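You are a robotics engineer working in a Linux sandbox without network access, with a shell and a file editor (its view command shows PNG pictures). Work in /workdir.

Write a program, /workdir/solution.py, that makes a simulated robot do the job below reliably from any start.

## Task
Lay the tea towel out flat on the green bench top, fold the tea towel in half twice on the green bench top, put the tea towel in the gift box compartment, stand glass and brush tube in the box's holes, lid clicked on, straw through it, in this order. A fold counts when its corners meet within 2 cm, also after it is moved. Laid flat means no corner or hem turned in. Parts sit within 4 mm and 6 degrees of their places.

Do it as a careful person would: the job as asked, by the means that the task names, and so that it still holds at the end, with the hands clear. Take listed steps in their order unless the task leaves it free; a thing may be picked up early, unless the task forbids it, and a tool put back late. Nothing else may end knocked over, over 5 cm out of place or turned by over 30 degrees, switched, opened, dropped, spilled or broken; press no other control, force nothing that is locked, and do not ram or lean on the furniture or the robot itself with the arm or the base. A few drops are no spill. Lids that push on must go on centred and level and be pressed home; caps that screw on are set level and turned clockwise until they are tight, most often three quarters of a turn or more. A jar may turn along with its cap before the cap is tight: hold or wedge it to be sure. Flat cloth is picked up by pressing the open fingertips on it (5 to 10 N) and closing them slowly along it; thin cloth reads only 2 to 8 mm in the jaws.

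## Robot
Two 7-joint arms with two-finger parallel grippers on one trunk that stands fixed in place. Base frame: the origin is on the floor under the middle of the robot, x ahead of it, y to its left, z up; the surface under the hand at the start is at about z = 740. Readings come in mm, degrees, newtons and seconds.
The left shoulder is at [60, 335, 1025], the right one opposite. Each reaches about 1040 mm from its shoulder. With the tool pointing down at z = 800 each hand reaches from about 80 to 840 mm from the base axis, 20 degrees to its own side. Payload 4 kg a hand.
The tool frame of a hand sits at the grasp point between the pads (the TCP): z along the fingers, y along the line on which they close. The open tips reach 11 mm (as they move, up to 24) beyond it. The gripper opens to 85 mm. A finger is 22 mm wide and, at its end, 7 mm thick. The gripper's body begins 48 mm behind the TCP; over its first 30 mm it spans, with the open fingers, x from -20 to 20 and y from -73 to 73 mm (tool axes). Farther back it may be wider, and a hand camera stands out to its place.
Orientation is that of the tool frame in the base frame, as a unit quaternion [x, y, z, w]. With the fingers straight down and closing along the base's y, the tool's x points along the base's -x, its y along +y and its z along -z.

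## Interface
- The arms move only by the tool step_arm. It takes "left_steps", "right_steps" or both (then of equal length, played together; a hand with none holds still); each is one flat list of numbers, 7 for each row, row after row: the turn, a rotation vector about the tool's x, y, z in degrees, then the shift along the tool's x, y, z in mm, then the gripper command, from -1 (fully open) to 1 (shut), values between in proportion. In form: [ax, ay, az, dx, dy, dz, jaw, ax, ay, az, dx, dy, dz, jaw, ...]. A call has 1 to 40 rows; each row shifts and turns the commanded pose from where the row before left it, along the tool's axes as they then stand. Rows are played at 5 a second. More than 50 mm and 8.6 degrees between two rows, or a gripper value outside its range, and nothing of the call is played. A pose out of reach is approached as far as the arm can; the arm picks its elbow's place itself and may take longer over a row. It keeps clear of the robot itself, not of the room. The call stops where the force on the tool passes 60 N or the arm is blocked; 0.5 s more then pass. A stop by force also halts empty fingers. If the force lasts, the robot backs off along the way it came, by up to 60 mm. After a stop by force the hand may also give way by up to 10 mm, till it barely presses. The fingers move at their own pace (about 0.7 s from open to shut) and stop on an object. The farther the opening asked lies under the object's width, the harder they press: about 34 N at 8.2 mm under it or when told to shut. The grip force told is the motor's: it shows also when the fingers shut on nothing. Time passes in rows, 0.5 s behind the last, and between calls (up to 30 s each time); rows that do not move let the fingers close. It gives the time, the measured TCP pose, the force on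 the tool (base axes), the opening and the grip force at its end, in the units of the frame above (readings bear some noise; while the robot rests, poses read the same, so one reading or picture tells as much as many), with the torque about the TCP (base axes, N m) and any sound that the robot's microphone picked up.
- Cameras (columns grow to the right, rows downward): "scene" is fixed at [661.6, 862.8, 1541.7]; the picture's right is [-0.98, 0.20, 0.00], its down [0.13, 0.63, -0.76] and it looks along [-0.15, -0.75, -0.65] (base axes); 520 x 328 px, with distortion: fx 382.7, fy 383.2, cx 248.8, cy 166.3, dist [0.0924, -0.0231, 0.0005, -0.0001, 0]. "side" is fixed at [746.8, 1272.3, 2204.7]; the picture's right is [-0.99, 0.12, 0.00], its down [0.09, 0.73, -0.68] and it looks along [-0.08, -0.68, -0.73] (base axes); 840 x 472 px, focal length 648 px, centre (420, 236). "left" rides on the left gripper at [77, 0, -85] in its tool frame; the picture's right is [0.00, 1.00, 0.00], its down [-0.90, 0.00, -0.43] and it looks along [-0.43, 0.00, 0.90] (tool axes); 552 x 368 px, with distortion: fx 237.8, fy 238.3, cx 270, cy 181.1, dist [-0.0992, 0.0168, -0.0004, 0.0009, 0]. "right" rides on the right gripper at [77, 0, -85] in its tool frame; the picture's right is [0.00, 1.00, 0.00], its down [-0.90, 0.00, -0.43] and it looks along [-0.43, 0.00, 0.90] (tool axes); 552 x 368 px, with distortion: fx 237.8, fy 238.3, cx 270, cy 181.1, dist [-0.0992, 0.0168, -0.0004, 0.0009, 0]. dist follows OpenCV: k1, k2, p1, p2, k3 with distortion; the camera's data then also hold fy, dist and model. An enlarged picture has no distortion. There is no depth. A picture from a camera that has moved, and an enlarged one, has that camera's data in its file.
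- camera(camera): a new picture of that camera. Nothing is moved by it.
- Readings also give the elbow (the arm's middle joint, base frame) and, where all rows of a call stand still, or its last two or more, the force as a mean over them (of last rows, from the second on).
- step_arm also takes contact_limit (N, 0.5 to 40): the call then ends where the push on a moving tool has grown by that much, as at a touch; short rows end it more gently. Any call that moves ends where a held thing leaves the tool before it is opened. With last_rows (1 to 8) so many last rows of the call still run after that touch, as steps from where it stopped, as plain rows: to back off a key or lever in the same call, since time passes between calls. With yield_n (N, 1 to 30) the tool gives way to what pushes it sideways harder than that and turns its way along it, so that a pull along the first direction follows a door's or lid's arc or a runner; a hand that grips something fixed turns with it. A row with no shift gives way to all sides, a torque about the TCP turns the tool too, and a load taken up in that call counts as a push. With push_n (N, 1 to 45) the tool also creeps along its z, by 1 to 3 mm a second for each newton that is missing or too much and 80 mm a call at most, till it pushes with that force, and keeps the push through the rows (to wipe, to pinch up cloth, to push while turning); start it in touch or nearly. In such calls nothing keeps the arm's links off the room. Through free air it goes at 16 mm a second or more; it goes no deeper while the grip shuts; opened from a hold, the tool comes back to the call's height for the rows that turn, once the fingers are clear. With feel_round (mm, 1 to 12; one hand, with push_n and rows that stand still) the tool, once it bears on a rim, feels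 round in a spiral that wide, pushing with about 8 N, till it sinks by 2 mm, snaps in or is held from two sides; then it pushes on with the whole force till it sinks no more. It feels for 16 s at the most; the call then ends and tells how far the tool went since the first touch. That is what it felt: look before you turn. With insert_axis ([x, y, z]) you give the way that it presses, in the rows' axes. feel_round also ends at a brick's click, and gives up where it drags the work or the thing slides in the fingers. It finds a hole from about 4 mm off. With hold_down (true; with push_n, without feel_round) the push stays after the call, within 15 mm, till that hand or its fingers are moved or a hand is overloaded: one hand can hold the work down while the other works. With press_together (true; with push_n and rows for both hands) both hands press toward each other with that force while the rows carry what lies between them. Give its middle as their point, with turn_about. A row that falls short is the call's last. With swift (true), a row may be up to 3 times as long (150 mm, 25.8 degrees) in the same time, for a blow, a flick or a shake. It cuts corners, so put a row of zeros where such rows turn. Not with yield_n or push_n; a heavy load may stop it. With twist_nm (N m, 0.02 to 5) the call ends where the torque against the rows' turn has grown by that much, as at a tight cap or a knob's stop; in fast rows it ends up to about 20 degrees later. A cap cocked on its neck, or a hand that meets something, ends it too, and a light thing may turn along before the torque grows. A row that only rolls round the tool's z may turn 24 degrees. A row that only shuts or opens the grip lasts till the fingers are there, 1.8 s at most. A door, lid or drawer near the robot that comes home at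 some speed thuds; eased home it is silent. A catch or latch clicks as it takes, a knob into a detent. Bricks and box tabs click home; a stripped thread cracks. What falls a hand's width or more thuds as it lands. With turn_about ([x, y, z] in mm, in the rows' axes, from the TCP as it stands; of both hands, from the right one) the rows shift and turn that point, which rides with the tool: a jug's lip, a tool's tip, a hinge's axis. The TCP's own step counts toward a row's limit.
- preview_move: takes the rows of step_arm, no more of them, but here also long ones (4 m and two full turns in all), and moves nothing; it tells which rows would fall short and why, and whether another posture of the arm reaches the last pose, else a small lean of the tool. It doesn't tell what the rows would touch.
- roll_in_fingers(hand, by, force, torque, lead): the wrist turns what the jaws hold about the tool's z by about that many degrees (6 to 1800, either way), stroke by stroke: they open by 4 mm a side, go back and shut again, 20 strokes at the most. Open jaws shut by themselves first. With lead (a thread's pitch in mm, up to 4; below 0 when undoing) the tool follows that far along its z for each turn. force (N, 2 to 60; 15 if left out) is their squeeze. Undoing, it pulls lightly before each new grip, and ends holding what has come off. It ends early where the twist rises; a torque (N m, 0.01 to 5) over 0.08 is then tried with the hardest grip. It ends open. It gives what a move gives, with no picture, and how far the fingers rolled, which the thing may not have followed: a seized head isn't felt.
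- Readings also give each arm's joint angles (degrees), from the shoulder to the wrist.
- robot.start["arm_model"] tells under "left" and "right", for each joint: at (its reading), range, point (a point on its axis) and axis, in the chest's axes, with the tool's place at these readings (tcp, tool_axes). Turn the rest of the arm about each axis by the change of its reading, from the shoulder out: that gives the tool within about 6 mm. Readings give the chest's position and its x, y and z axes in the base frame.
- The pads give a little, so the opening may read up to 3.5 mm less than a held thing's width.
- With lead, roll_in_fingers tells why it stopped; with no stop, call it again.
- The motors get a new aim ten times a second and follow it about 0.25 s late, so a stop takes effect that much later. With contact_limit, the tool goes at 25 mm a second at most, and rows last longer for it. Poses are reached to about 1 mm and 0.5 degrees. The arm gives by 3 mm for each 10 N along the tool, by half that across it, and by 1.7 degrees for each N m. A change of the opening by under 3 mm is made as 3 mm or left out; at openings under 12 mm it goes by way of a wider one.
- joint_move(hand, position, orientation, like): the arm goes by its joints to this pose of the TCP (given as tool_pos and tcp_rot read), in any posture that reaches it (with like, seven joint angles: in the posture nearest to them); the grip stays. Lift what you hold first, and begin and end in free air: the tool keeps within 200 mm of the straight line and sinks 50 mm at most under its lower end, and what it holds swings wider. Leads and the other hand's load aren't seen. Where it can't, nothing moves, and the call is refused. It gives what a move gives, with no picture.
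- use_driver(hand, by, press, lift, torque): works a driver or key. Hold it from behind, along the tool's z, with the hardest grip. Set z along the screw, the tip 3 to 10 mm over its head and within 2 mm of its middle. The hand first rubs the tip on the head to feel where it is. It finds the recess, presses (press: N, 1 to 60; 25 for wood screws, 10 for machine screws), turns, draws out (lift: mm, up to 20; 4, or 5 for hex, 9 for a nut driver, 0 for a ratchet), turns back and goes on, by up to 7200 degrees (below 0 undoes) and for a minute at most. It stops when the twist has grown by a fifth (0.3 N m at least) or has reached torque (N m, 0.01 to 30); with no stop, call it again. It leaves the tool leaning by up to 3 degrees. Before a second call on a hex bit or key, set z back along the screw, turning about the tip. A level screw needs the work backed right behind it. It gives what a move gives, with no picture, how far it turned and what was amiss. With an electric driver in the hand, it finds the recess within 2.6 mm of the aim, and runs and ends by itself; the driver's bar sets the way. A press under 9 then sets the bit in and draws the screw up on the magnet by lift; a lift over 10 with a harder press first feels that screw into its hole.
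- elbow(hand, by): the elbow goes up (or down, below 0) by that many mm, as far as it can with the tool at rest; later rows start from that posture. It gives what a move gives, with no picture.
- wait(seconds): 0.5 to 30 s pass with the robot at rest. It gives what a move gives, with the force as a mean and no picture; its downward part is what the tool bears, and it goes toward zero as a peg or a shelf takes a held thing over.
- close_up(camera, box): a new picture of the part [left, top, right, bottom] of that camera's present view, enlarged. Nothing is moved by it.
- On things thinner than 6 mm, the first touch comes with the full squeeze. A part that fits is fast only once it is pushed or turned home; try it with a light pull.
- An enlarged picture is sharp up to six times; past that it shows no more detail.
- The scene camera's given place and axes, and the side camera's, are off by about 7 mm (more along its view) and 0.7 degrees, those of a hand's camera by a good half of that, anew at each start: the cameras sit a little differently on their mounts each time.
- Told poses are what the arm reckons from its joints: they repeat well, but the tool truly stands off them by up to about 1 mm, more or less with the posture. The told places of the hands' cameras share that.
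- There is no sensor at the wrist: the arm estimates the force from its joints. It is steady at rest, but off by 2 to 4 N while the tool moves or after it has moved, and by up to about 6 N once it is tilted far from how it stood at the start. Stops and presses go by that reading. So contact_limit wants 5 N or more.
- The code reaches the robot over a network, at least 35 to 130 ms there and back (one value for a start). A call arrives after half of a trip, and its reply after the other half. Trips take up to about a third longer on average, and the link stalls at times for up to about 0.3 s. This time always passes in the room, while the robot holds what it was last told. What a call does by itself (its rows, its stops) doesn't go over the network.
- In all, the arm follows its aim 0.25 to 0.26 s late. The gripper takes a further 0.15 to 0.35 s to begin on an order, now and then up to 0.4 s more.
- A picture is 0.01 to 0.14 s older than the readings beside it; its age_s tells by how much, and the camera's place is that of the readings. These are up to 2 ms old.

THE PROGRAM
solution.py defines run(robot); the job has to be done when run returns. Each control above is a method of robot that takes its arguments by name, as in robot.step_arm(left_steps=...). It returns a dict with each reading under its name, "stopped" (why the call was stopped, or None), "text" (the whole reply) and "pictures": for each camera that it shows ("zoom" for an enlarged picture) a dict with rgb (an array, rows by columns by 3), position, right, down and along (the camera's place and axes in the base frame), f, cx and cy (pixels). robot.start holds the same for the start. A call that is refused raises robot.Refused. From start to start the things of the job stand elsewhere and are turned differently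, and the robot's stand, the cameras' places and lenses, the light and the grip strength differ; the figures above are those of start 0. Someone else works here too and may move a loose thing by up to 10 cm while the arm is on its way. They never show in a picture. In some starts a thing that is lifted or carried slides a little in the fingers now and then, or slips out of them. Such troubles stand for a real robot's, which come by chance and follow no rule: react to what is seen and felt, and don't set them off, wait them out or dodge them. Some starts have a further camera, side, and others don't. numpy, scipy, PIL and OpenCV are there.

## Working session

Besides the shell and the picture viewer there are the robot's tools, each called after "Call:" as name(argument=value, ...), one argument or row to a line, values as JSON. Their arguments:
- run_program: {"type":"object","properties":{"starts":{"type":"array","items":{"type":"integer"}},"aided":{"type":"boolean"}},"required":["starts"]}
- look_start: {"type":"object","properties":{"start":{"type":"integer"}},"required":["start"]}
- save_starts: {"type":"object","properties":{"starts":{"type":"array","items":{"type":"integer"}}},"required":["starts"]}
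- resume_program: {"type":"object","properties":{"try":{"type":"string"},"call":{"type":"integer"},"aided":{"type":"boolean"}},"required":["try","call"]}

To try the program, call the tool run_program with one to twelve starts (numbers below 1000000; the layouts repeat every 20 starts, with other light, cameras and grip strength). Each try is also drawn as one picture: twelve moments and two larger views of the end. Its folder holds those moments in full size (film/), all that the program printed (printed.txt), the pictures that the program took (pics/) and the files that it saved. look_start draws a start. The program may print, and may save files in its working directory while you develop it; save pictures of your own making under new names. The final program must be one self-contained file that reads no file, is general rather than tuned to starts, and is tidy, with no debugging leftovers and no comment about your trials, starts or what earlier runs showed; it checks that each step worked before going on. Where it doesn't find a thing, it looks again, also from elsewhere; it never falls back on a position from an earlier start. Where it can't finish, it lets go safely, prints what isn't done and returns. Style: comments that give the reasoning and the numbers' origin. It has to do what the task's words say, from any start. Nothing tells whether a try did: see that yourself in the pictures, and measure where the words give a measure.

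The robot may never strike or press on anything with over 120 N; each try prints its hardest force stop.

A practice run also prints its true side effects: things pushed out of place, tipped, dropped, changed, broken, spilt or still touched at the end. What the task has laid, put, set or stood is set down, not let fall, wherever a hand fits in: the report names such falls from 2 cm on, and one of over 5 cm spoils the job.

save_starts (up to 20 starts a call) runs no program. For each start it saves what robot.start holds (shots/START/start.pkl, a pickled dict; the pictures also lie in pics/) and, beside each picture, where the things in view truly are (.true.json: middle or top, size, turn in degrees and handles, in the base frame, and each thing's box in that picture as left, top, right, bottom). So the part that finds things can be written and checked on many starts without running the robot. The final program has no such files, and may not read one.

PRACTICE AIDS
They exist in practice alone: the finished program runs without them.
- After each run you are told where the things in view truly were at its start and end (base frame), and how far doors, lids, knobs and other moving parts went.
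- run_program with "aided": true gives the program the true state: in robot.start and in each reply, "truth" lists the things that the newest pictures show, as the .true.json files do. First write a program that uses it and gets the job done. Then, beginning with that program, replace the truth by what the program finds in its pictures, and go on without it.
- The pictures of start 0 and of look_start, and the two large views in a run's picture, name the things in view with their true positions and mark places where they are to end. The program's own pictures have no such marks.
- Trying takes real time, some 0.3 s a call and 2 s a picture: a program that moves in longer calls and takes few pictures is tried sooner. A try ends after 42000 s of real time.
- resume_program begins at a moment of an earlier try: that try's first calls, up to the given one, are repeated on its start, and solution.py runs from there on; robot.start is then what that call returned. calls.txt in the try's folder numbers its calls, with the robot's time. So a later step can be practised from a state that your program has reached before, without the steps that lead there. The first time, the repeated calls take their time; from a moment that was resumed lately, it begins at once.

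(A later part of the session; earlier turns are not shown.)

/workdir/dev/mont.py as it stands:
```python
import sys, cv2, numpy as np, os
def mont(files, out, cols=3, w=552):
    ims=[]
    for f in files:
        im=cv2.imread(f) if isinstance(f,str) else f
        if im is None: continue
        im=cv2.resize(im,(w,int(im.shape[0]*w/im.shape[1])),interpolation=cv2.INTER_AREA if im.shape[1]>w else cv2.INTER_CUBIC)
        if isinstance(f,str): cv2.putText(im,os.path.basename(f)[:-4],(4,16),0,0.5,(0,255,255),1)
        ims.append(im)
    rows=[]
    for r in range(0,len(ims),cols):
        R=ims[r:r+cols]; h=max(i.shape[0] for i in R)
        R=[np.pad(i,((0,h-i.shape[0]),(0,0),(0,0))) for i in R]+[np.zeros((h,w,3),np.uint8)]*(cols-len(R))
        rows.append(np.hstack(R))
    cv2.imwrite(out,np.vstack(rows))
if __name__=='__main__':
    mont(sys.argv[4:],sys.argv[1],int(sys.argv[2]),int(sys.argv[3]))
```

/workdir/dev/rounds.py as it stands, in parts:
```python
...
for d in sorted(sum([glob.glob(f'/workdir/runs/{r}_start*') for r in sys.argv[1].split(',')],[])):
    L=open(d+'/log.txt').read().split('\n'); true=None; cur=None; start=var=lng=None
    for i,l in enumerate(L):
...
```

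```bash
cd /workdir; for d in $(grep -l "set the straw" runs/*/log.txt); do echo "== $d"; grep -A6 -E "^set the straw" $d | grep -v -E "^(FINAL|DONE|CHECK straw|--)" | cut -c1-150 | head -7; grep -E "^CHECK the lid" $d | tail -1 | cut -c1-150; done 2>&1 | tail -230 | awk '/^==/{printf "\n%s ", $2; next} {gsub(/^ +/,""); printf "| %s ", $0}' | sed -e 's/set the straw//; s/z 8[0-9.]* \[[^]]*\]//; s/array//g; s/TEXT the left tool went since the first touch/went/; s#runs/##; s#/log.txt##; s/  */ /g' | cut -c1-400
```

```text
| in hand [6.6, 0.5, -10.9] w 7.9 [(([ 0.5, 0.1, -0.2]), 0)] | TEXT left joints allow a turn about the tool's z of: [160.0, -240.0] | STOP stopped in row 3 (left hand): the force on the tool changed by as much as was asked; the commanded pose now lies on the row's line, as far alon | lowered 865.8 rests 749.0 [0.2, -1.5, -0.2] [0.6, 0.2] 
021_start111 | [740.5, -17.7] moved [0.6, -0.7] | straw [(([-0.8, 1.4, 0.3]), 0)] | TEXT stops so far: 2 ['stops so far'] | straw [(([-1. , 0.4, 0.6]), 0)] | TEXT stops so far: 2 ['stops so far'] | TEXT stops so far: 2 ['stops so far'] | lowered [741.8, -17.8, 748.5] to 745.0 [-1.3, 1.2, 3.8] | CHECK the lid [-0.8, -0.4] 864.4 [([740.0, -16.0, 857.0], 0)] 
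021_start122 | [608.4, -69.0] moved [0.5, -0.8] | straw [(([0.4, 0.3, 0.1]), 0)] | straw [(([ 0.5, -0.8, -0.3]), 0)] | lowered [609.0, -68.2, 749.3] to 745.0 [0.4, -1.2, 1.0] | CHECK the straw [-0.4, 0.3] 908.4 [([609.0, -68.0, 826.0], 0)] | CHECK the lid [0.2, -0.4] 864.3 [([609.0, -68.0, 857.0], 0)] 
021_start133 | [512.6, 180.4] moved [1.1, -0.7] | straw [(([0.1, 1.4, 0.3]), 0)] | straw [(([-0.1, 1. , -0.7]), 0)] | lowered [512.0, 181.3, 749.2] to 745.0 [-0.7, -2.0, 1.5] | LOST Traceback (most recent call last): | File "solution.py", line 697, in run | stand_parts(arms, eyes) | CHECK the lid [-0.2, -0.7] 865.0 [([512.0, 182.0, 857.0], 0)] 
023_start1 | [481.1, -110.0] moved [0.3, 0.1] | straw [(([-0.4, -1. , -0.6]), 0)] | straw [(([ 0.3, -0.8, -0.3]), 0)] | lowered [481.3, -110.9, 749.6] to 745.0 [0.0, -1.1, 7.6] | CHECK the lid [0.2, 0.0] 866.6 [([480.0, -111.0, 857.0], 0)] 
023_start8 | [583.9, -101.3] moved [1.6, 0.4] | straw [(([ 0.4, 1.7, -0.8]), 0)] | straw [(([ 0.7, 0.9, -0.6]), 0)] | lowered [583.8, -101.1, 749.5] to 745.0 [0.1, 0.8, 3.3] | CHECK the lid [-1.0, 0.3] 866.1 [([584.0, -101.0, 857.0], 0)] 
028_start302 | [608.8, -66.7] moved [0.5, -0.4] | straw [(([ 0.3, -2.5, 0.6]), 0)] | straw [(([ 1.3, -1.7, 0.5]), 0)] | lowered [609.2, -66.8, 748.5] to 745.0 [-1.4, 1.2, 7.3] | CHECK the lid [-0.2, 0.2] 866.1 [([609.0, -67.0, 857.0], 0)] 
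028_start303 | [726.0, -18.5] moved [-0.0, 0.7] | straw [(([-1.1, 0.4, -1.6]), 0)] | straw [(([-0.3, 0.2, -1.4]), 0)] | lowered [726.3, -18.8, 749.8] to 745.0 [-0.8, 0.3, 9.0] | CHECK the lid [0.1, -0.6] 864.9 [([726.0, -18.0, 857.0], 0)] 
028_start304 | [517.9, 101.9] moved [0.4, -0.4] | straw [(([ 0. , -0.1, -0.4]), 0)] | straw [(([-0.3, -0.3, -0.6]), 0)] | lowered [517.8, 101.5, 749.5] to 745.0 [-0.1, -0.9, 1.0] | CHECK the lid [-0.2, 0.3] 865.6 [([517.0, 102.0, 857.0], 0)] 
028_start305 | [487.4, 118.8] moved [-0.2, 0.0] | straw [(([0.3, 0.4, 0.5]), 0)] | straw [(([0. , 1.3, 0.5]), 0)] | lowered [487.1, 119.5, 748.5] to 745.0 [1.7, -1.8, 1.0] | CHECK the lid [0.5, 0.3] 867.1 [([487.0, 120.0, 857.0], 0)] 
028_start306 | [433.9, 97.7] moved [0.6, 0.4] | straw [(([0.5, 0.2, 0. ]), 0)] | straw [(([-0.9, 0.2, -0.5]), 0)] | lowered [434.5, 97.9, 749.4] to 745.0 [-0.8, -0.7, 1.8] | CHECK the lid [0.7, -0.2] 864.7 [([433.0, 98.0, 855.0], 0)] 
028_start307 | [476.5, 61.5] moved [0.3, -0.1] | straw [(([-0.8, -1.4, 0.1]), 0)] | straw [(([-0.3, -1.5, 0. ]), 0)] | lowered [476.6, 61.1, 748.7] to 745.0 [-0.2, -1.0, -0.1] | CHECK the lid [0.6, -0.1] 864.2 [([475.0, 60.0, 857.0], 0)] 
028_start309 | [651.7, -62.7] moved [-0.2, -0.3] | straw [(([ 0.9, -1.4, 0.5]), 0)] | straw [(([ 0.5, -0.9, -0.5]), 0)] | lowered [651.3, -63.1, 749.4] to 745.0 [-0.1, -0.3, 6.1] | CHECK the lid [0.6, -0.0] 866.5 [([651.0, -63.0, 857.0], 0)] 
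028_start310 | [452.7, -27.6] moved [0.6, 0.4] | straw [(([ 0. , -0.2, 0.3]), 0)] | straw [(([0.3, 0.5, 0.4]), 0)] | lowered [453.4, -28.4, 748.6] to 745.0 [0.5, 1.4, 1.3] | CHECK the lid [-0.2, -0.1] 866.2 [([453.0, -27.0, 857.0], 0)] 
028_start312 | [435.5, 67.0] moved [0.5, 0.0] | straw [(([ 0.1, -0.5, 0.1]), 0)] | straw [(([-1. , 0. , 0.1]), 0)] | lowered [436.1, 67.1, 748.5] to 745.0 [-1.7, -1.0, 2.2] | CHECK the lid [-0.2, 0.9] 865.7 [([435.0, 67.0, 857.0], 0)] 
028_start314 | [711.0, -52.0] moved [-0.4, -0.3] | straw [(([ 1.5, -0.4, -0.4]), 0)] | straw [(([ 1.6, -0.6, -0.4]), 0)] | lowered [711.5, -51.9, 749.1] to 745.0 [0.0, -0.6, 7.1] | CHECK the lid [-0.2, 0.2] 866.3 [([713.0, -52.0, 857.0], 0)] 
029_start402 | [609.4, -68.6] moved [0.4, -0.1] | straw [(([-0.7, -0.1, 0.2]), 1)] | straw [(([-1. , 0.5, 0.1]), 1)] | lowered [609.7, -69.1, 748.4] to 745.0 [-1.2, 0.8, 5.3] | CHECK the lid [0.2, -0.6] 865.4 [([609.0, -68.0, 857.0], 0)] 
029_start404 | [516.8, 102.3] moved [-0.2, 0.1] | straw [(([-0.7, -1. , -0.6]), 0)] | straw [(([-0.5, -0.3, 0.1]), 0)] | lowered [516.6, 102.5, 749.0] to 745.0 [-2.1, 1.8, 1.9] | CHECK the lid [-0.0, -0.6] 865.2 [([515.0, 102.0, 857.0], 0)] 
029_start405 | [488.8, 119.3] moved [0.4, -0.1] | straw [(([ 0.8, -2. , 0. ]), 1)] | straw [(([ 0.6, -0.8, -0.8]), 0)] | lowered [488.9, 118.7, 749.7] to 745.0 [0.3, 1.7, -0.6] | CHECK the lid [0.4, -0.1] 864.6 [([488.0, 119.0, 855.0], 0)] 
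029_start408 | [587.4, -99.8] moved [0.3, 0.4] | straw [(([ 0.7, -1.7, 0.2]), 0)] | straw [(([ 0.6, -2. , -0.3]), 0)] | lowered [587.1, -99.8, 749.1] to 745.0 [-2.8, 2.0, 6.0] | CHECK the lid [0.4, -0.5] 865.4 [([586.0, -101.0, 855.0], 0)] 
029_start410 | [452.7, -28.4] moved [0.3, 0.5] | straw [(([-0.8, 1.8, -0.6]), 0)] | straw [(([ 0. , 1.5, -0.1]), 0)] | lowered [453.5, -29.1, 749.4] to 745.0 [-1.8, -0.8, 7.7] | CHECK the lid [0.3, -0.5] 864.6 [([453.0, -28.0, 855.0], 0)] 
029_start413 | [513.0, 182.5] moved [0.1, 0.2] | straw [(([ 0.4, 0. , -0.1]), 0)] | straw [(([ 0.2, -0.4, -0.2]), 0)] | lowered [512.0, 182.7, 749.2] to 745.0 [0.1, -1.3, -0.2] | CHECK the lid [0.5, -0.4] 864.7 [([512.0, 182.0, 857.0], 0)] 
029_start415 | [684.4, -14.2] moved [-0.3, 0.3] | straw [(([-1. , 0.9, 0.2]), 0)] | straw [(([ 0.1, 0. , -0.2]), 1)] | lowered [684.8, -14.5, 749.0] to 745.0 [-2.9, -0.8, 4.3] | CHECK the lid [-0.0, 0.1] 864.9 [([685.0, -14.0, 855.0], 0)] 
029_start417 | [456.6, 91.8] moved [0.6, -0.1] | straw [(([ 0.6, -1.1, -0.4]), 0)] | straw [(([-0.2, -0.2, 0. ]), 0)] | lowered [457.0, 91.0, 749.2] to 745.0 [1.3, -0.2, 0.6] | CHECK the lid [-0.1, -0.5] 866.8 [([456.0, 91.0, 857.0], 0)] 
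029_start418 | [437.8, 53.6] moved [0.3, 0.1] | straw [(([ 0.6, -1.4, -1. ]), 0)] | straw [(([ 0.3, -1.2, -0.3]), 0)] | lowered [438.0, 53.6, 749.1] to 745.0 [-0.7, -1.3, 0.5] | CHECK the lid [0.0, -0.6] 864.6 [([438.0, 52.0, 857.0], 0)] 
029_start419 | [474.0, 187.0] moved [-0.1, 0.2] | straw [(([ 0.1, 0. , -1.4]), 0)] | straw [(([ 0.7, 0.4, -1. ]), 0)] | lowered [474.5, 186.6, 750.1] to 745.0 [1.1, -0.9, 1.1] | CHECK the lid [0.5, -0.4] 866.7 [([475.0, 188.0, 857.0], 0)] 
039_start601 | [477.0, -110.6] moved [-0.1, 0.2] | straw [(([ 0.4, -1.9, 0.6]), 0)] | straw [(([ 0.6, -1.5, 0.5]), 0)] | lowered [477.6, -110.5, 748.5] to 745.0 [-1.7, -2.8, 6.8] | CHECK the lid [0.3, -0.5] 865.1 [([478.0, -112.0, 855.0], 0)] 
039_start602 | [608.7, -68.8] moved [0.3, 0.0] | straw [(([0. , 0.6, 0.2]), 0)] | straw [(([-1. , 0.6, 0.1]), 0)] | lowered [608.9, -69.7, 749.2] to 745.0 [-1.3, -1.5, 2.9] | CHECK the lid [1.1, -1.0] 863.9 [([607.0, -68.0, 857.0], 0)] 
039_start604 | [518.6, 103.8] moved [0.6, 0.5] | straw [(([ 0. , -1.5, -0.2]), 0)] | straw [(([ 0.3, -0.8, 0.4]), 0)] | lowered [520.1, 103.8, 864.8] to 745.0 [0.7, -2.0, 2.3] | went: [0.0, 0.6, -0.9] | felt [0.4, 0.3, 863.7] [-0.1, -3.5, 9.2] | lowered [519.8, 103.9, 863.7] to 745.0 [1.3, -1.2, 2.7] | CHECK the lid [0.5, -0.4] 866.3 [([517.0, 102.0, 857.0], 0)] 
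039_start606 | [434.7, 98.1] moved [0.5, -0.3] | straw [(([ 0.7, -1. , 0.5]), 0)] | straw [(([ 0.6, -2. , 0. ]), 0)] | lowered [434.6, 97.9, 748.8] to 745.0 [-2.1, -1.7, 1.5] | CHECK the lid [0.1, -0.3] 865.7 [([434.0, 97.0, 857.0], 0)] 
039_start608 | [584.9, -98.2] moved [-0.1, -0.5] | straw [(([ 0. , -2.7, 0. ]), 0)] | straw [(([ 1.3, -2.3, -0.8]), 1)] | lowered [585.2, -97.9, 749.5] to 745.0 [-0.2, 2.0, 7.8] | CHECK the lid [-0.4, 0.6] 864.1 [([586.0, -101.0, 855.0], 0)] 
039_start609 | [651.8, -64.5] moved [0.1, 0.2] | straw [(([-0.9, -0.5, -0.6]), 0)] | straw [(([-0.9, -0.4, 0.2]), 0)] | lowered [652.1, -65.3, 748.9] to 745.0 [0.5, 1.8, 6.9] | CHECK the lid [0.5, -0.2] 865.4 [([651.0, -65.0, 855.0], 0)] 
039_start610 | [456.6, -27.4] moved [-0.1, -0.1] | straw [(([-0.1, 1.5, -0.8]), 0)] | straw [(([-0.1, 1.2, -0.4]), 0)] | lowered [456.4, -27.8, 749.6] to 745.0 [-0.4, 0.1, 1.0] | CHECK the lid [1.0, -0.3] 864.6 [([455.0, -26.0, 857.0], 0)] 
039_start613 | [510.3, 182.5] moved [0.3, -0.3] | straw [(([ 0. , 0.3, -0.2]), 0)] | straw [(([-1.1, 0.7, -0.5]), 0)] | lowered [510.2, 182.1, 749.3] to 745.0 [-0.1, 0.7, 7.5] | CHECK the lid [0.4, -0.2] 866.7 [([509.0, 183.0, 857.0], 0)] 
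039_start614 | [713.9, -52.9] moved [-0.2, 0.4] | straw [(([ 1.3, -1.2, -0.1]), 0)] | straw [(([ 1. , -0.9, -0.2]), 0)] | lowered [714.3, -52.8, 749.3] to 745.0 [-0.1, 1.8, 5.2] | CHECK the lid [0.6, -0.2] 865.9 [([713.0, -55.0, 855.0], 0)] 
039_start617 | [455.3, 91.5] moved [-0.2, 0.5] | straw [(([ 0.2, -0.1, 0. ]), 0)] | straw [(([ 0.4, -0.2, 0.4]), 0)] | lowered [456.0, 90.6, 748.4] to 745.0 [-1.4, 1.4, 0.0] | CHECK the lid [0.5, -0.3] 866.1 [([455.0, 90.0, 857.0], 0)] 
039_start619 | [477.7, 190.3] moved [-0.2, -0.6] | straw [(([-0.3, -1.7, 0.4]), 1)] | straw [(([-0.1, -1.2, 0.7]), 0)] | lowered [477.9, 190.1, 748.7] to 745.0 [0.6, 0.2, 0.6] | CHECK the lid [-0.0, -0.1] 866.6 [([477.0, 190.0, 857.0], 0)] 
```

```bash
cd /workdir; grep -n -i -E "feel_round" runs/039_start604/calls.txt | cut -c1-600; tail -60 runs/039_start604/calls.txt | cut -c1-200 | head -40; ls runs/039_start604/ | tail -50 | grep png | tr '\n' ' '
```

```text
254 550.6 s step_arm
255 550.7 s close_up
256 553.0 s step_arm
257 553.1 s close_up
258 554.6 s step_arm
259 554.7 s close_up
260 556.9 s step_arm
261 558.7 s step_arm
262 560.7 s step_arm
263 563.3 s step_arm
264 563.4 s close_up
265 563.5 s close_up
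266 564.9 s step_arm
267 565.0 s close_up
268 565.9 s step_arm
269 567.7 s step_arm
270 584.9 s step_arm
271 586.0 s step_arm
272 587.0 s step_arm
273 588.0 s step_arm
274 588.1 s close_up
275 588.2 s close_up
276 589.6 s step_arm
277 589.7 s close_up
278 590.5 s step_arm
279 592.2 s step_arm
280 609.4 s step_arm
281 610.6 s step_arm
282 611.6 s step_arm
283 612.8 s step_arm
284 612.9 s close_up
285 613.0 s close_up
286 614.5 s step_arm
287 614.5 s close_up
288 615.4 s step_arm
289 617.3 s step_arm
290 634.5 s step_arm
291 635.7 s step_arm
292 636.8 s step_arm
293 640.4 s step_arm
s57_over.png s58_place.png s59_hand.png s60_hand.png s61_down.png s62_down.png s63_down.png s64_over.png s65_place.png s66_hand.png s67_hand.png s68_place.png s69_hand.png s70_hand.png s71_place.png s72_hand.png s73_hand.png s74_down.png s75_over.png s76_down.png s77_over.png s78_down.png s79_over.png s80_down.png s81_over.png 
```

```bash
cd /workdir; ls runs/039_start612/ | grep png | tail -14 | tr '\n' ' '; python3 dev/mont.py /tmp/m.png 3 460 runs/039_start604/s65_place.png runs/039_start604/s66_hand.png runs/039_start604/s67_hand.png runs/039_start604/s73_hand.png $(ls runs/039_start612/s*_hand.png | tail -2)
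```

```text
s37_insert.png s38_survey.png s39_down.png s40_over.png s41_place.png s42_hand.png s43_hand.png s44_down.png s45_down.png s46_over.png s47_place.png s48_hand.png s49_hand.png s50_down.png 
```

View /tmp/m.png

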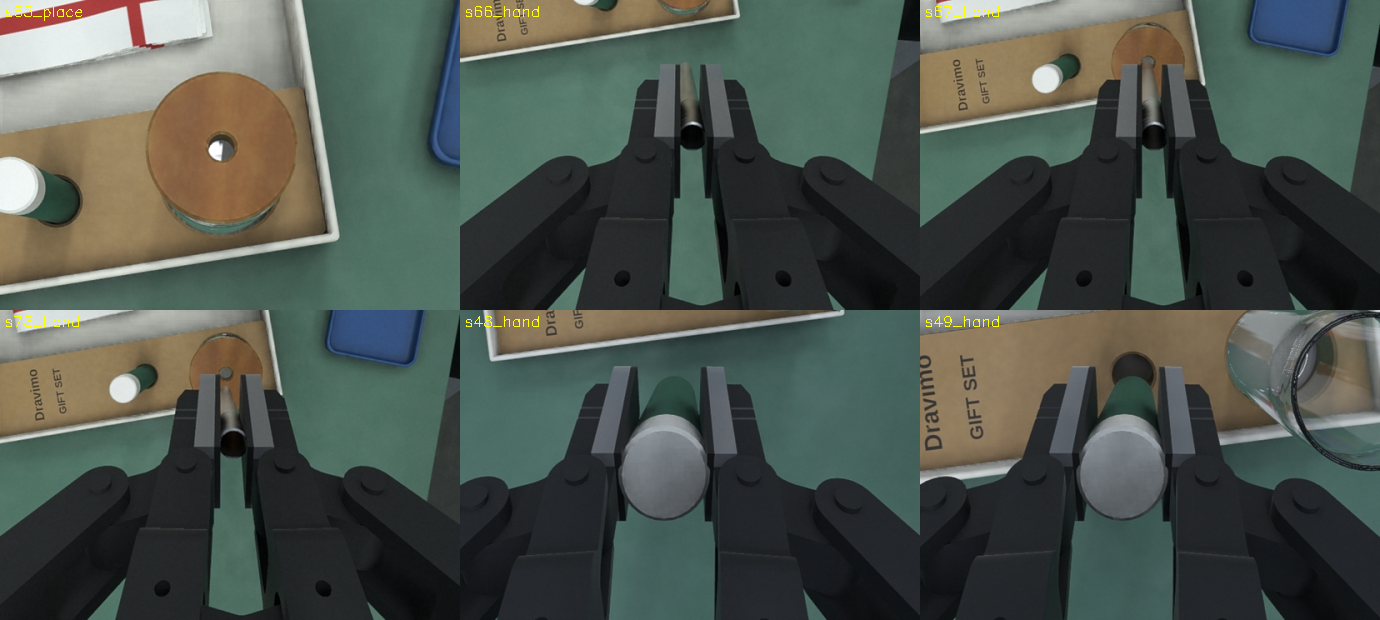

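```bash
cd /workdir; for d in runs/02[1-9]_*/log.txt runs/039*/log.txt; do awk -v d=$d '/^set /{p=$3 $4; if($3=="brush")p="tube"} /  in hand/{h=$0} /  felt/{print d, p, prev, "|", $0, "|", h} /  lowered/{prev=$0}' $d; done | sed 's#runs/##; s#/log.txt##; s/  */ /g' | cut -c1-260; echo; grep -h -E "  in hand" runs/02[389]_*/log.txt runs/039*/log.txt | grep -v -E ", [01]\)\]" | cut -c1-140; grep -c "^set the brush" runs/02[1-9]_*/log.txt runs/039*/log.txt | grep -v ":0" | wc -l;  grep -l -E "SLIPPED|SET FAILED" runs/02[1-9]_*/log.txt runs/039*/log.txt
```

```text
021_start122 tube lowered [552.4, -8.3, 762.4] to 740.0 [0.7, 0.5, -0.1] | felt [-0.2, 1.9, 737.1] [1.0, 0.9, 0.4] | in hand [-0.5, 2.8, -6.9] w 20.4 [([1.2, -0.3, 0.0], 0)]
021_start133 tube lowered [587.0, 163.8, 762.4] to 740.0 [-0.5, 0.2, 0.2] | felt [0.6, 1.5, 738.1] [-0.1, -1.7, 1.3] | in hand [-0.4, 2.9, -6.5] w 20.3 [([0.7, 0.6, -0.3], 0)]
028_start309 tube lowered [571.6, -66.6, 767.4] to 740.0 [1.3, -0.3, 0.5] | felt [-0.0, -0.4, 743.6] [1.5, -0.6, 0.7] | in hand [0.2, 1.8, 0.0] w 20.3 [([-0.4, -1.4, 1.0], 0)]
029_start405 tube lowered [567.4, 116.2, 768.6] to 740.0 [0.3, 1.2, -1.6] | felt [0.6, -0.7, 745.1] [1.4, 0.5, -1.0] | in hand [-0.2, -1.0, 0.0] w 20.8 [([-0.1, -0.3, -1.5], 0)]
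029_start413 tube lowered [588.6, 161.1, 767.7] to 740.0 [-0.3, -0.1, -1.3] | felt [0.6, 0.3, 744.5] [0.1, 0.5, 6.6] | in hand [0.9, -0.7, 0.0] w 20.3 [([0.0, -0.8, -0.5], 0)]
039_start604 tube lowered [591.1, 129.6, 767.3] to 740.0 [-0.7, -1.7, 2.3] | felt [0.7, 1.4, 743.7] [-0.3, 0.8, 8.8] | in hand [1.0, -0.4, 0.0] w 20.5 [([0.1, -1.6, -0.4], 0)]
039_start604 straw[518.6, lowered [520.1, 103.8, 864.8] to 745.0 [0.7, -2.0, 2.3] | felt [0.4, 0.3, 863.7] [-0.1, -3.5, 9.2] | in hand [0.6, 0.5, 2.3] w 54.7 [([-0.2, -0.5, 0.6], 1)]
039_start604 straw[518.2, lowered [519.3, 104.6, 863.6] to 745.0 [-0.4, 0.4, 3.2] | felt [-3.0, -3.9, 862.7] [2.2, -0.7, 7.9] | in hand [0.6, 0.5, 2.3] w 54.7 [([-0.2, -0.5, 0.6], 1)]
039_start604 straw[518.4, lowered [519.3, 105.1, 860.3] to 745.0 [0.6, -2.0, 3.3] | felt [-4.8, 1.7, 860.2] [1.9, -2.0, 9.7] | in hand [0.6, 0.5, 2.3] w 54.7 [([-0.2, -0.5, 0.6], 1)]
039_start610 tube lowered [534.9, -35.0, 768.7] to 740.0 [-0.4, -0.7, 1.2] | felt [0.6, 0.1, 744.5] [-0.8, 0.5, 1.9] | in hand [0.8, 0.0, 0.0] w 20.4 [([-0.2, 0.9, -0.9], 0)]
039_start612 tube lowered [509.3, 89.9, 770.1] to 740.0 [-0.1, 1.4, 2.2] | felt [1.8, -3.6, 766.1] [4.1, 1.7, 6.5] | in hand [0.5, 0.4, 0.0] w 20.4 [([-0.1, 4.6, 0.2], 4)]
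039_start613 tube lowered [588.6, 163.9, 771.0] to 740.0 [2.3, 0.2, 2.4] | felt [-2.0, -1.9, 745.8] [0.4, 0.0, 2.7] | in hand [-0.3, -0.0, 0.0] w 20.3 [([-0.7, 2.5, -1.7], 2)]

  in hand: not seen
  in hand: not seen
  in hand: not seen
  in hand [0.5, -0.6, 0.0] w 20.4 [([0.3, 3.6, -0.8], 4)]
  in hand [0.5, 0.4, 0.0] w 20.4 [([-0.1, 4.6, 0.2], 4)]
  in hand: not seen
  in hand [-0.2, -0.6, 0.0] w 20.3 [([-1.3, 2.1, -1.6], 2)]
  in hand [-0.3, -0.0, 0.0] w 20.3 [([-0.7, 2.5, -1.7], 2)]
38
runs/039_start604/log.txt
```

```bash
cd /workdir; F=""; for s in 602 608 613 601 606 609 610 614 617 619 604 612; do f=$(ls runs/039_start$s/s*_f2corner.png | tail -1); cp $f /tmp/f2_$s.png; F="$F /tmp/f2_$s.png"; echo $s $(grep -E "^(FOLD2|BOX)" runs/039_start$s/log.txt | tail -2 | cut -c1-170); done; python3 dev/mont.py /tmp/m.png 4 400 $F
```

```text
602 FOLD2 216 153 patch 825 side 1 ['max', 22, 'xy', 17, [[8, 1, 2], [-2, -1, 3], [2, 0, 11], [-8, 0, 16]]] BOX ['max', 23, 'xy', 20, [[-8, 6, 7], [0, 0, 8], [0, 0, 11], [8, -6, 18]]]
608 FOLD2 216 151 patch 675 side 1 ['max', 40, 'xy', 29, [[6, 6, 6], [8, 3, 7], [0, 6, 8], [-14, -14, 33]]] BOX ['max', 41, 'xy', 39, [[-10, 7, 15], [-6, 9, 16], [-6, 0, 15], [22, -17, 26]]]
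613 FOLD2 219 151 patch 549 side -1 ['max', 25, 'xy', 25, [[8, -2, 5], [4, -2, 1], [2, -8, 9], [-14, 12, 4]]] BOX ['max', 27, 'xy', 27, [[-6, 5, 9], [-6, 5, 5], [2, 6, 14], [10, -16, 8]]]
601 FOLD2 219 151 patch 580 side 1 ['max', 23, 'xy', 12, [[6, 0, 2], [3, 2, 1], [-3, 2, 23], [-5, -4, 5]]] BOX ['max', 16, 'xy', 14, [[2, 6, 7], [0, 6, 6], [-2, -4, 18], [0, -8, 9]]]
606 FOLD2 220 150 patch 528 side -1 ['max', 10, 'xy', 7, [[1, -2, 4], [-2, -2, 2], [0, 0, 11], [1, 4, 5]]] BOX ['max', 10, 'xy', 7, [[-2, 1, 8], [-2, 3, 7], [2, -1, 15], [2, -3, 9]]]
609 FOLD2 217 156 patch 591 side -1 ['max', 15, 'xy', 15, [[6, 3, 5], [2, -2, 8], [0, -1, 3], [-8, -1, 4]]] BOX ['max', 9, 'xy', 9, [[-5, -2, 11], [2, 0, 12], [-1, 2, 9], [4, 0, 9]]]
610 FOLD2 220 155 patch 582 side -1 ['max', 12, 'xy', 12, [[6, 3, 4], [0, -1, 8], [0, -2, 1], [-6, 1, 3]]] BOX ['max', 13, 'xy', 11, [[-4, -4, 14], [3, 0, 13], [-3, 6, 8], [3, -2, 11]]]
614 FOLD2 219 154 patch 558 side -1 ['max', 14, 'xy', 8, [[-2, -4, 12], [-2, -2, 3], [2, 2, 3], [2, 4, 1]]] BOX ['max', 14, 'xy', 9, [[1, 4, 16], [2, 4, 7], [-1, -4, 7], [-2, -4, 5]]]
617 FOLD2 221 152 patch 567 side -1 ['max', 15, 'xy', 8, [[1, 0, 2], [-4, 1, 1], [0, -2, 15], [4, 2, 3]]] BOX ['max', 10, 'xy', 4, [[0, -1, 7], [1, -2, 6], [1, 1, 16], [-1, 1, 9]]]
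619 FOLD2 223 153 patch 688 side -1 ['max', 16, 'xy', 16, [[0, 0, 3], [-8, 0, 4], [8, 1, 3], [1, 0, 10]]] BOX ['max', 15, 'xy', 15, [[-2, 1, 8], [8, 0, 8], [-8, -1, 9], [2, -1, 13]]]
604 FOLD2 220 151 patch 562 side -1 ['max', 10, 'xy', 5, [[0, 1, 4], [2, 1, 1], [-2, -2, 10], [0, -1, 6]]] BOX ['max', 11, 'xy', 8, [[-1, -2, 9], [-4, -2, 5], [3, 2, 12], [1, 1, 10]]]
612 FOLD2 215 151 patch 501 side -1 ['max', 19, 'xy', 11, [[0, 1, 13], [-6, 1, 16], [4, -1, 1], [2, 0, 3]]] BOX ['max', 18, 'xy', 13, [[2, 0, 14], [7, 2, 17], [-6, 0, 5], [-3, -1, 9]]]
```

View /tmp/m.png

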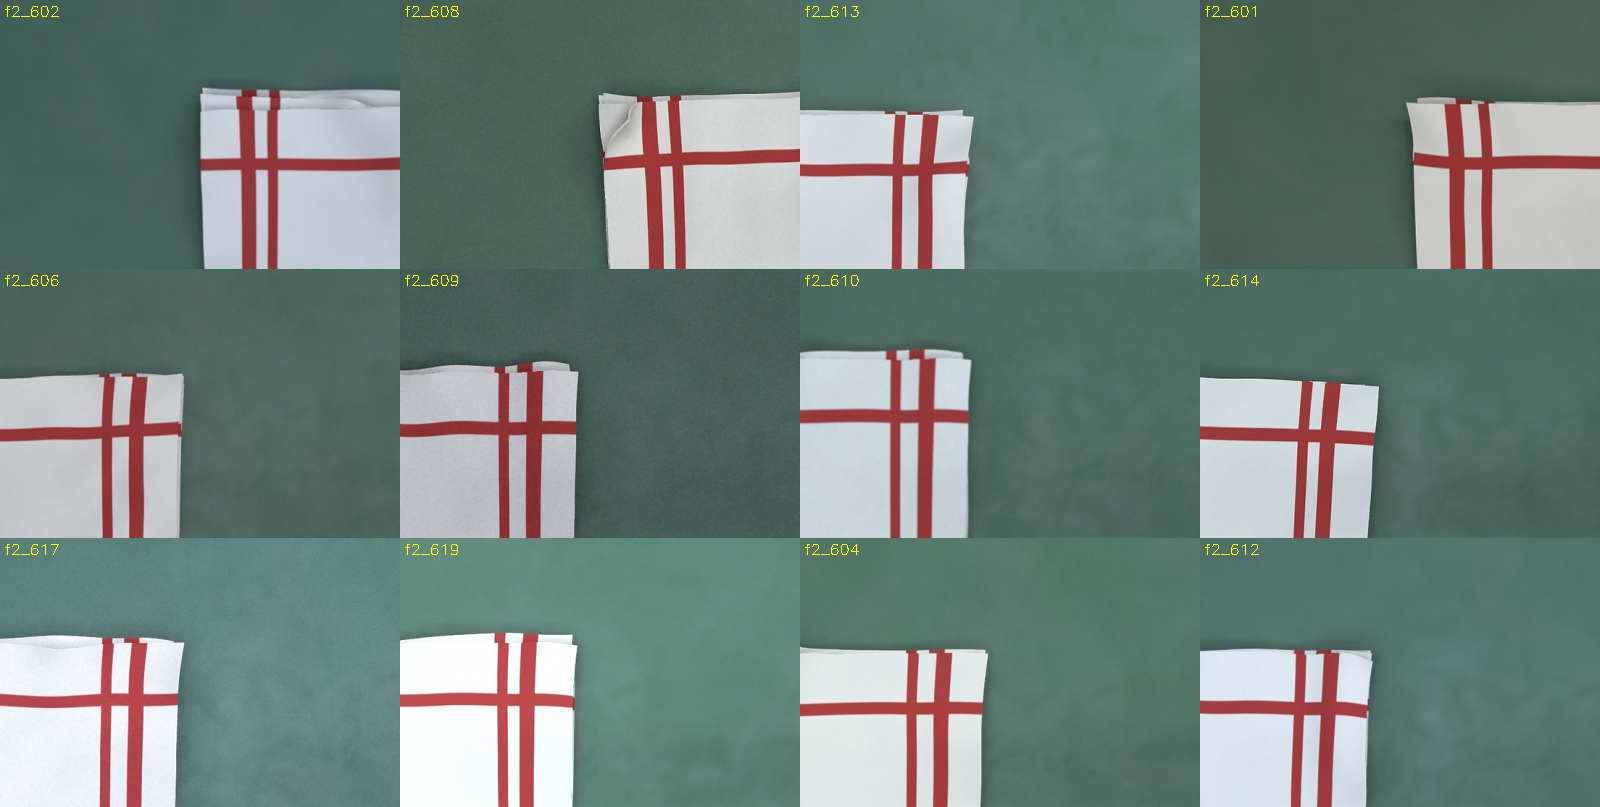

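```bash
cd /workdir; for s in 601 602 604 606 608 609 610 612 613 614 617 619; do echo "== $s"; grep -E "^(STATE|STROKE|START|SLANT|FOLD1|FAILED)" runs/039_start$s/log.txt | tail -7 | cut -c1-190 | sed 's/patches //; s/sides //'; done
```

```text
== 601
STATE 0.8 [153, 567, 542, 204] [240, 439, 235, 425] skew 23 z [13, 13, 9, 7] at [-6.0, -4.0]
START tongue False
SLANT -0.3
STATE 1.0 [265, 549, 560, 443] [289, 436, 299, 429] skew 20 z [14, 11, 1, 1] at [-4.0, 4.0]
STROKE 22
STATE 1.0 [409, 535, 519, 470] [292, 435, 296, 439] skew 14 z [8, 11, 1, 1] at [31.0, 46.0]
FOLD1 444 153 [435, 147, 443, 149] [621, 551] [[-1.0, -3.0, -1.0], [6.0, 11.0, 15.0]]
== 602
STATE 0.4 [0, 553, 2, 2] [152, 453, 16, 413] skew -59 z [30, 1, 1, 1] at [107.0, 109.0]
START tongue False
SLANT 0.4
STATE 1.0 [488, 481, 445, 513] [294, 429, 273, 430] skew -37 z [15, 1, 1, 20] at [-18.0, 28.0]
STROKE 22
STATE 1.0 [603, 490, 438, 479] [296, 432, 287, 433] skew -11 z [9, 2, 1, 1] at [30.0, -27.0]
FOLD1 445 155 [437, 123, 444, 147] [483, 589] [[1.0, 5.0, -3.0], [3.0, -12.0, 1.0]]
== 604
STATE 0.5 [564, 0, 265, 245] [111, 436, 62, 458] skew 76 z [4, 4, 19, 19] at [115.0, 114.0]
START tongue False
SLANT -0.3
STATE 1.0 [429, 582, 569, 463] [295, 441, 294, 427] skew 2 z [13, 2, 4, 2] at [5.0, 0.0]
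STROKE 0
STATE 1.0 [450, 578, 580, 472] [295, 439, 298, 429] skew 2 z [12, 2, 5, 1] at [5.0, -1.0]
FOLD1 445 157 [442, 123, 441, 149] [585, 571] [[0.0, -1.0, 5.0], [1.0, 0.0, -5.0]]
== 606
STATE 0.3 [0, 0, 0, 0] [152, 228, 134, 244] skew -64 z [4, 1, 14, 1] at [198.0, 231.0]
START tongue False
SLANT 0.2
STATE 1.0 [461, 573, 587, 240] [294, 439, 285, 416] skew -14 z [1, 2, 8, 11] at [-8.0, 28.0]
STROKE 22
STATE 1.0 [481, 558, 549, 443] [297, 434, 294, 435] skew -12 z [1, 2, 8, 2] at [13.0, 20.0]
FOLD1 446 154 [432, 146, 444, 147] [616, 630] [[0.0, 4.0, -2.0], [2.0, -9.0, 10.0]]
== 608
STATE 1.0 [461, 436, 99, 432] [292, 408, 295, 434] skew -22 z [1, 1, 16, 7] at [33.0, -7.0]
START RF True
SLANT -0.6
STATE 1.0 [355, 427, 407, 540] [276, 439, 292, 431] skew -4 z [22, 9, 1, 1] at [17.0, -22.0]
STROKE 0
STATE 1.0 [517, 400, 429, 553] [289, 437, 292, 436] skew 4 z [22, 10, 1, 1] at [22.0, -23.0]
FOLD1 444 156 [429, 146, 443, 147] [438, 526] [[2.0, -3.0, -12.0], [2.0, 1.0, 1.0]]
== 609
SLANT -0.6
STATE 0.9 [285, 526, 555, 474] [243, 430, 294, 420] skew 36 z [20, 1, 1, 3] at [-0.0, 3.0]
STROKE 22
STATE 1.0 [103, 531, 524, 441] [268, 430, 295, 432] skew 16 z [1, 1, 1, 2] at [23.0, 11.0]
STROKE 22
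STATE 1.0 [414, 524, 524, 459] [289, 427, 295, 433] skew 9 z [1, 1, 1, 1] at [53.0, 27.0]
FOLD1 446 154 [437, 148, 440, 150] [661, 564] [[-3.0, -1.0, -1.0], [0.0, 6.0, 0.0]]
== 610
STATE 0.2 [0, 0, 258, 290] [70, 261, 121, 228] skew 81 z [1, 1, 15, 1] at [-92.0, -30.0]
START tongue False
SLANT -0.5
STATE 1.0 [317, 519, 533, 443] [283, 432, 294, 430] skew 14 z [2, 1, 1, 1] at [-2.0, 2.0]
STROKE 22
STATE 1.0 [450, 504, 546, 472] [293, 427, 294, 433] skew 13 z [1, 1, 1, 1] at [25.0, 25.0]
FOLD1 444 154 [438, 147, 435, 140] [666, 576] [[-4.0, -2.0, -1.0], [3.0, 8.0, 2.0]]
== 612
STATE 0.4 [0, 0, 504, 504] [45, 452, 18, 459] skew -15 z [1, 1, 1, 1] at [138.0, 161.0]
START tongue False
SLANT 0.2
STATE 1.0 [479, 533, 508, 22] [297, 434, 271, 432] skew -9 z [1, 1, 2, 2] at [2.0, 42.0]
STROKE 0
STATE 1.0 [468, 526, 474, 357] [297, 433, 290, 433] skew -8 z [1, 2, 2, 11] at [50.0, 77.0]
FOLD1 441 157 [431, 147, 440, 146] [600, 477] [[0.0, -2.0, -6.0], [0.0, 1.0, 3.0]]
== 613
SLANT 0.6
STATE 1.0 [450, 553, 533, 119] [296, 439, 273, 416] skew -23 z [2, 4, 18, 1] at [2.0, 28.0]
STROKE 22
STATE 1.0 [474, 544, 519, 308] [298, 439, 292, 425] skew -11 z [1, 4, 18, 1] at [16.0, 16.0]
STROKE 22
STATE 1.0 [463, 553, 463, 396] [298, 435, 293, 430] skew -13 z [1, 4, 18, 1] at [68.0, -41.0]
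FOLD1 448 153 [443, 126, 446, 149] [573, 645] [[1.0, 5.0, -4.0], [9.0, -11.0, 15.0]]
== 614
STROKE 0
START RN True
SLANT 0.2
STATE 1.0 [452, 429, 481, 240] [289, 435, 266, 434] skew -25 z [8, 2, 4, 20] at [-4.0, 29.0]
STROKE 22
STATE 1.0 [558, 427, 447, 391] [296, 436, 293, 439] skew -9 z [9, 3, 4, 16] at [16.0, 15.0]
FOLD1 445 154 [434, 149, 440, 146] [488, 510] [[1.0, -4.0, 6.0], [2.0, -1.0, -7.0]]
== 617
SLANT 0.3
STATE 0.9 [317, 537, 623, 488] [286, 434, 240, 420] skew -52 z [1, 2, 16, 23] at [-7.0, 40.0]
STROKE 22
STATE 1.0 [299, 551, 567, 495] [285, 436, 296, 436] skew -21 z [1, 2, 16, 10] at [49.0, -13.0]
STROKE 22
STATE 1.0 [382, 540, 573, 504] [291, 438, 296, 432] skew -16 z [1, 3, 16, 10] at [88.0, -58.0]
FOLD1 446 153 [435, 149, 443, 149] [573, 634] [[3.0, 6.0, -2.0], [5.0, -5.0, 12.0]]
== 619
STATE 0.2 [0, 492, 0, 15] [84, 165, 205, 268] skew -86 z [1, 1, 47, 10] at [34.0, 23.0]
START tongue False
SLANT -0.2
STATE 0.9 [290, 445, 438, 553] [285, 433, 294, 398] skew 33 z [15, 1, 1, 1] at [14.0, 7.0]
STROKE 22
STATE 1.0 [522, 465, 441, 549] [294, 432, 296, 432] skew 15 z [1, 1, 1, 1] at [46.0, 36.0]
FOLD1 448 153 [434, 147, 447, 146] [618, 481] [[0.0, -6.0, -2.0], [0.0, 8.0, 0.0]]
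```

```bash
cd /workdir; for d in runs/02[789]_*/log.txt runs/039*/log.txt; do awk -v d=$d '/^STATE/{s=$0} /^FOLD1/{f=$0; st=s} /^FOLD2/{print d, "|", st, "|", f, "|", $0}' $d; done | sed -E 's#runs/##; s#/log.txt##; s/STATE [0-9.]+ //; s/patches //g; s/sides \[[^]]*\] //; s/ at \[[^]]*\]//; s/\.0//g; s/FOLD1 [0-9]+ [0-9]+ \[[^]]*\]//; s/FOLD2//; s/ +/ /g' | tr -d "'," | cut -c1-250
```

```text
027_start0 | [461 546 535 483] skew 6 [ironed] | FOLD1 15 446 155 [434 149 443 149] [618 546] [[0 -4 -2] [1 4 2]] | 219 151 patch 573 [max 8 xy 8 [[4 0 3] [1 0 1] [-1 -1 6] [-4 0 4]]]
027_start1 | [432 517 555 441] skew 12 [ironed] | FOLD1 35 442 153 [432 146 441 147] [607 580] [[-1 -5 -1] [2 4 2]] | 216 152 patch 618 [max 15 xy 9 [[4 -2 2] [2 -2 1] [-2 2 15] [-4 2 7]]]
027_start1 | [461 522 569 479] skew 3 [ironed] | FOLD1 15 448 154 [444 135 438 146] [760 573] [[-9 1 -9] [0 0 3]] | 218 158 patch 0 [max 31 xy 21 [[-3 1 6] [-12 2 23] [9 -1 1] [7 -1 3]]]
027_start11 | [535 481 452 515] skew 12 [ironed] | FOLD1 35 442 152 [437 143 438 147] [504 456] [[2 7 10] [3 -6 0]] | 217 153 patch 686 [max 10 xy 10 [[-2 0 8] [-4 2 3] [6 0 2] [0 -2 1]]]
027_start12 | [447 562 578 517] skew 15 [ironed] | FOLD1 15 447 156 [432 144 444 146] [663 580] [[-1 -7 -3] [-1 7 2]] | 220 153 patch 708 [max 17 xy 16 [[8 1 3] [2 3 1] [-4 -2 14] [-8 -1 6]]]
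027_start12 | [477 497 465 445] skew 10 [ironed] | FOLD1 35 449 155 [437 146 444 147] [549 526] [[0 -3 -3] [0 3 6]] | 220 153 patch 735 [max 13 xy 13 [[-6 1 12] [-5 1 6] [7 -1 9] [3 0 6]]]
027_start14 | [447 508 519 447] skew 9 [ironed] | FOLD1 15 444 155 [439 144 439 149] [616 549] [[-1 4 2] [4 -1 -3]] | 217 151 patch 627 [max 9 xy 9 [[5 0 3] [2 1 1] [-3 0 8] [-4 0 5]]]
027_start14 | [573 414 497 535] skew 12 [ironed] | FOLD1 35 447 152 [438 146 446 150] [501 573] [[1 -2 -12] [3 7 3]] | 219 152 patch 636 [max 12 xy 11 [[-1 3 11] [-6 1 8] [5 -1 9] [3 -2 1]]]
027_start16 | [436 636 508 481] skew -5 [ironed] | FOLD1 15 444 157 [429 146 443 149] [623 596] [[-2 2 -7] [0 0 2]] | 219 152 patch 720 [max 9 xy 7 [[1 -4 5] [-4 -1 6] [2 3 1] [2 3 3]]]
027_start2 | [472 447 432 544] skew 14 [ironed] | FOLD1 35 447 154 [437 146 447 149] [537 531] [[-2 0 -12] [11 15 16]] | 217 150 patch 625 [max 17 xy 16 [[-1 1 17] [-6 -8 4] [5 3 2] [2 4 1]]]
027_start4 | [472 558 567 479] skew 15 [ironed] | FOLD1 15 446 155 [435 146 444 147] [672 596] [[-2 -3 -4] [2 8 2]] | 217 151 patch 636 [max 16 xy 12 [[5 0 9] [3 4 3] [-1 -1 18] [-6 -4 14]]]
027_start7 | [427 454 461 546] skew 7 [ironed] | FOLD1 35 443 156 [431 146 441 147] [526 526] [[0 -4 -2] [3 9 11]] | 217 151 patch 627 [max 9 xy 9 [[-2 0 5] [-4 0 4] [5 0 2] [1 0 1]]]
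027_start9 | [481 569 517 497] skew 4 [ironed] | FOLD1 35 444 154 [429 143 441 143] [614 573] [[-2 -5 -1] [-2 4 1]] | 219 152 patch 560 [max 14 xy 13 [[5 -4 2] [1 -1 1] [-2 1 5] [-5 5 5]]]
027_start9 | [528 450 405 594] skew -7 [ironed] | FOLD1 15 441 157 [426 143 438 146] [472 454] [[-2 -5 -2] [0 1 2]] | 218 167 patch 0 [max 24 xy 21 [[6 -8 1] [6 -8 3] [-6 7 7] [-6 10 13]]]
029_start402 | [461 432 542 544] skew 19 ironed 0 0 0 | [571 576] [[-1 -2 -11] [1 9 7]] | 223 152 patch 571 [max 19 xy 16 [[8 -2 12] [2 -4 2] [-2 2 3] [-8 2 1]]]
029_start404 | [465 591 481 452] skew 8 ironed 0 0 0 | [643 585] [[1 -2 -2] [2 0 2]] | 220 151 patch 497 [max 23 xy 10 [[6 2 5] [0 -6 22] [-3 3 1] [-4 1 3]]]
029_start405 | [600 483 443 465] skew 1 ironed 0 0 None | [477 490] [[0 -2 2] [0 1 -2]] | 222 149 patch 634 [max 15 xy 6 [[-2 0 1] [-2 1 3] [4 0 5] [0 -2 16]]]
029_start408 | [391 571 528 452] skew 8 ironed 0 0 0 | [641 589] [[-2 -3 -8] [2 5 1]] | 222 150 patch 576 [max 11 xy 10 [[-1 1 8] [-4 3 2] [1 -1 10] [3 -4 6]]]
029_start410 | [537 418 375 542] skew -19 ironed 0 0 None | [456 531] [[-1 -1 -9] [1 -3 1]] | 223 153 patch 616 [max 29 xy 16 [[0 4 1] [-2 4 2] [8 2 2] [-4 -10 26]]]
029_start413 | [495 526 524 456] skew 2 ironed 0 0 0 | [531 537] [[0 -2 -10] [0 -1 2]] | 219 150 patch 504 [max 27 xy 14 [[2 2 9] [-6 -8 28] [2 3 5] [1 3 7]]]
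029_start415 | [486 483 452 513] skew 3 ironed 0 0 0 | [553 450] [[-3 -6 0] [1 8 7]] | 220 151 patch 720 [max 18 xy 16 [[6 -3 9] [2 -4 3] [-1 2 2] [-7 6 1]]]
029_start417 | [472 562 537 443] skew 9 ironed 0 0 0 | [657 582] [[-2 4 0] [-1 -5 -2]] | 217 151 patch 499 [max 6 xy 5 [[2 0 4] [-1 2 3] [0 -2 6] [-1 0 5]]]
029_start418 | [416 560 582 459] skew 8 ironed 0 0 0 | [621 582] [[0 -4 -3] [3 5 5]] | 220 151 patch 510 [max 13 xy 10 [[-2 1 2] [-6 2 1] [4 0 9] [2 -2 5]]]
029_start419 | [542 407 441 416] skew 16 ironed 0 0 0 | [542 492] [[0 -3 -7] [2 5 2]] | 225 153 patch 627 [max 25 xy 16 [[8 -2 20] [5 -4 18] [-5 3 4] [-7 4 1]]]
039_start601 | [409 535 519 470] skew 14 z [8 11 1 1] | [621 551] [[-1 -3 -1] [6 11 15]] | 219 151 patch 580 side 1 [max 23 xy 12 [[6 0 2] [3 2 1] [-3 2 23] [-5 -4 5]]]
039_start602 | [603 490 438 479] skew -11 z [9 2 1 1] | [483 589] [[1 5 -3] [3 -12 1]] | 216 153 patch 825 side 1 [max 22 xy 17 [[8 1 2] [-2 -1 3] [2 0 11] [-8 0 16]]]
039_start604 | [450 578 580 472] skew 2 z [12 2 5 1] | [585 571] [[0 -1 5] [1 0 -5]] | 220 151 patch 562 side -1 [max 10 xy 5 [[0 1 4] [2 1 1] [-2 -2 10] [0 -1 6]]]
039_start606 | [481 558 549 443] skew -12 z [1 2 8 2] | [616 630] [[0 4 -2] [2 -9 10]] | 220 150 patch 528 side -1 [max 10 xy 7 [[1 -2 4] [-2 -2 2] [0 0 11] [1 4 5]]]
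039_start608 | [517 400 429 553] skew 4 z [22 10 1 1] | [438 526] [[2 -3 -12] [2 1 1]] | 216 151 patch 675 side 1 [max 40 xy 29 [[6 6 6] [8 3 7] [0 6 8] [-14 -14 33]]]
039_start609 | [414 524 524 459] skew 9 z [1 1 1 1] | [661 564] [[-3 -1 -1] [0 6 0]] | 217 156 patch 591 side -1 [max 15 xy 15 [[6 3 5] [2 -2 8] [0 -1 3] [-8 -1 4]]]
039_start610 | [450 504 546 472] skew 13 z [1 1 1 1] | [666 576] [[-4 -2 -1] [3 8 2]] | 220 155 patch 582 side -1 [max 12 xy 12 [[6 3 4] [0 -1 8] [0 -2 1] [-6 1 3]]]
039_start612 | [468 526 474 357] skew -8 z [1 2 2 11] | [600 477] [[0 -2 -6] [0 1 3]] | 215 151 patch 501 side -1 [max 19 xy 11 [[0 1 13] [-6 1 16] [4 -1 1] [2 0 3]]]
039_start613 | [463 553 463 396] skew -13 z [1 4 18 1] | [573 645] [[1 5 -4] [9 -11 15]] | 219 151 patch 549 side -1 [max 25 xy 25 [[8 -2 5] [4 -2 1] [2 -8 9] [-14 12 4]]]
039_start614 | [558 427 447 391] skew -9 z [9 3 4 16] | [488 510] [[1 -4 6] [2 -1 -7]] | 219 154 patch 558 side -1 [max 14 xy 8 [[-2 -4 12] [-2 -2 3] [2 2 3] [2 4 1]]]
039_start617 | [526 479 488 544] skew 11 z [3 7 1 1] | [553 524] [[-4 -3 -1] [2 8 4]] | 241 186 patch 0 side -1 [max 177 xy 177 [[46 2 4] [31 0 9] [48 18 7] [-125 -20 1]]]
039_start617 | [382 540 573 504] skew -16 z [1 3 16 10] | [573 634] [[3 6 -2] [5 -5 12]] | 221 152 patch 567 side -1 [max 15 xy 8 [[1 0 2] [-4 1 1] [0 -2 15] [4 2 3]]]
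039_start619 | [522 465 441 549] skew 15 z [1 1 1 1] | [618 481] [[0 -6 -2] [0 8 0]] | 223 153 patch 688 side -1 [max 16 xy 16 [[0 0 3] [-8 0 4] [8 1 3] [1 0 10]]]
```

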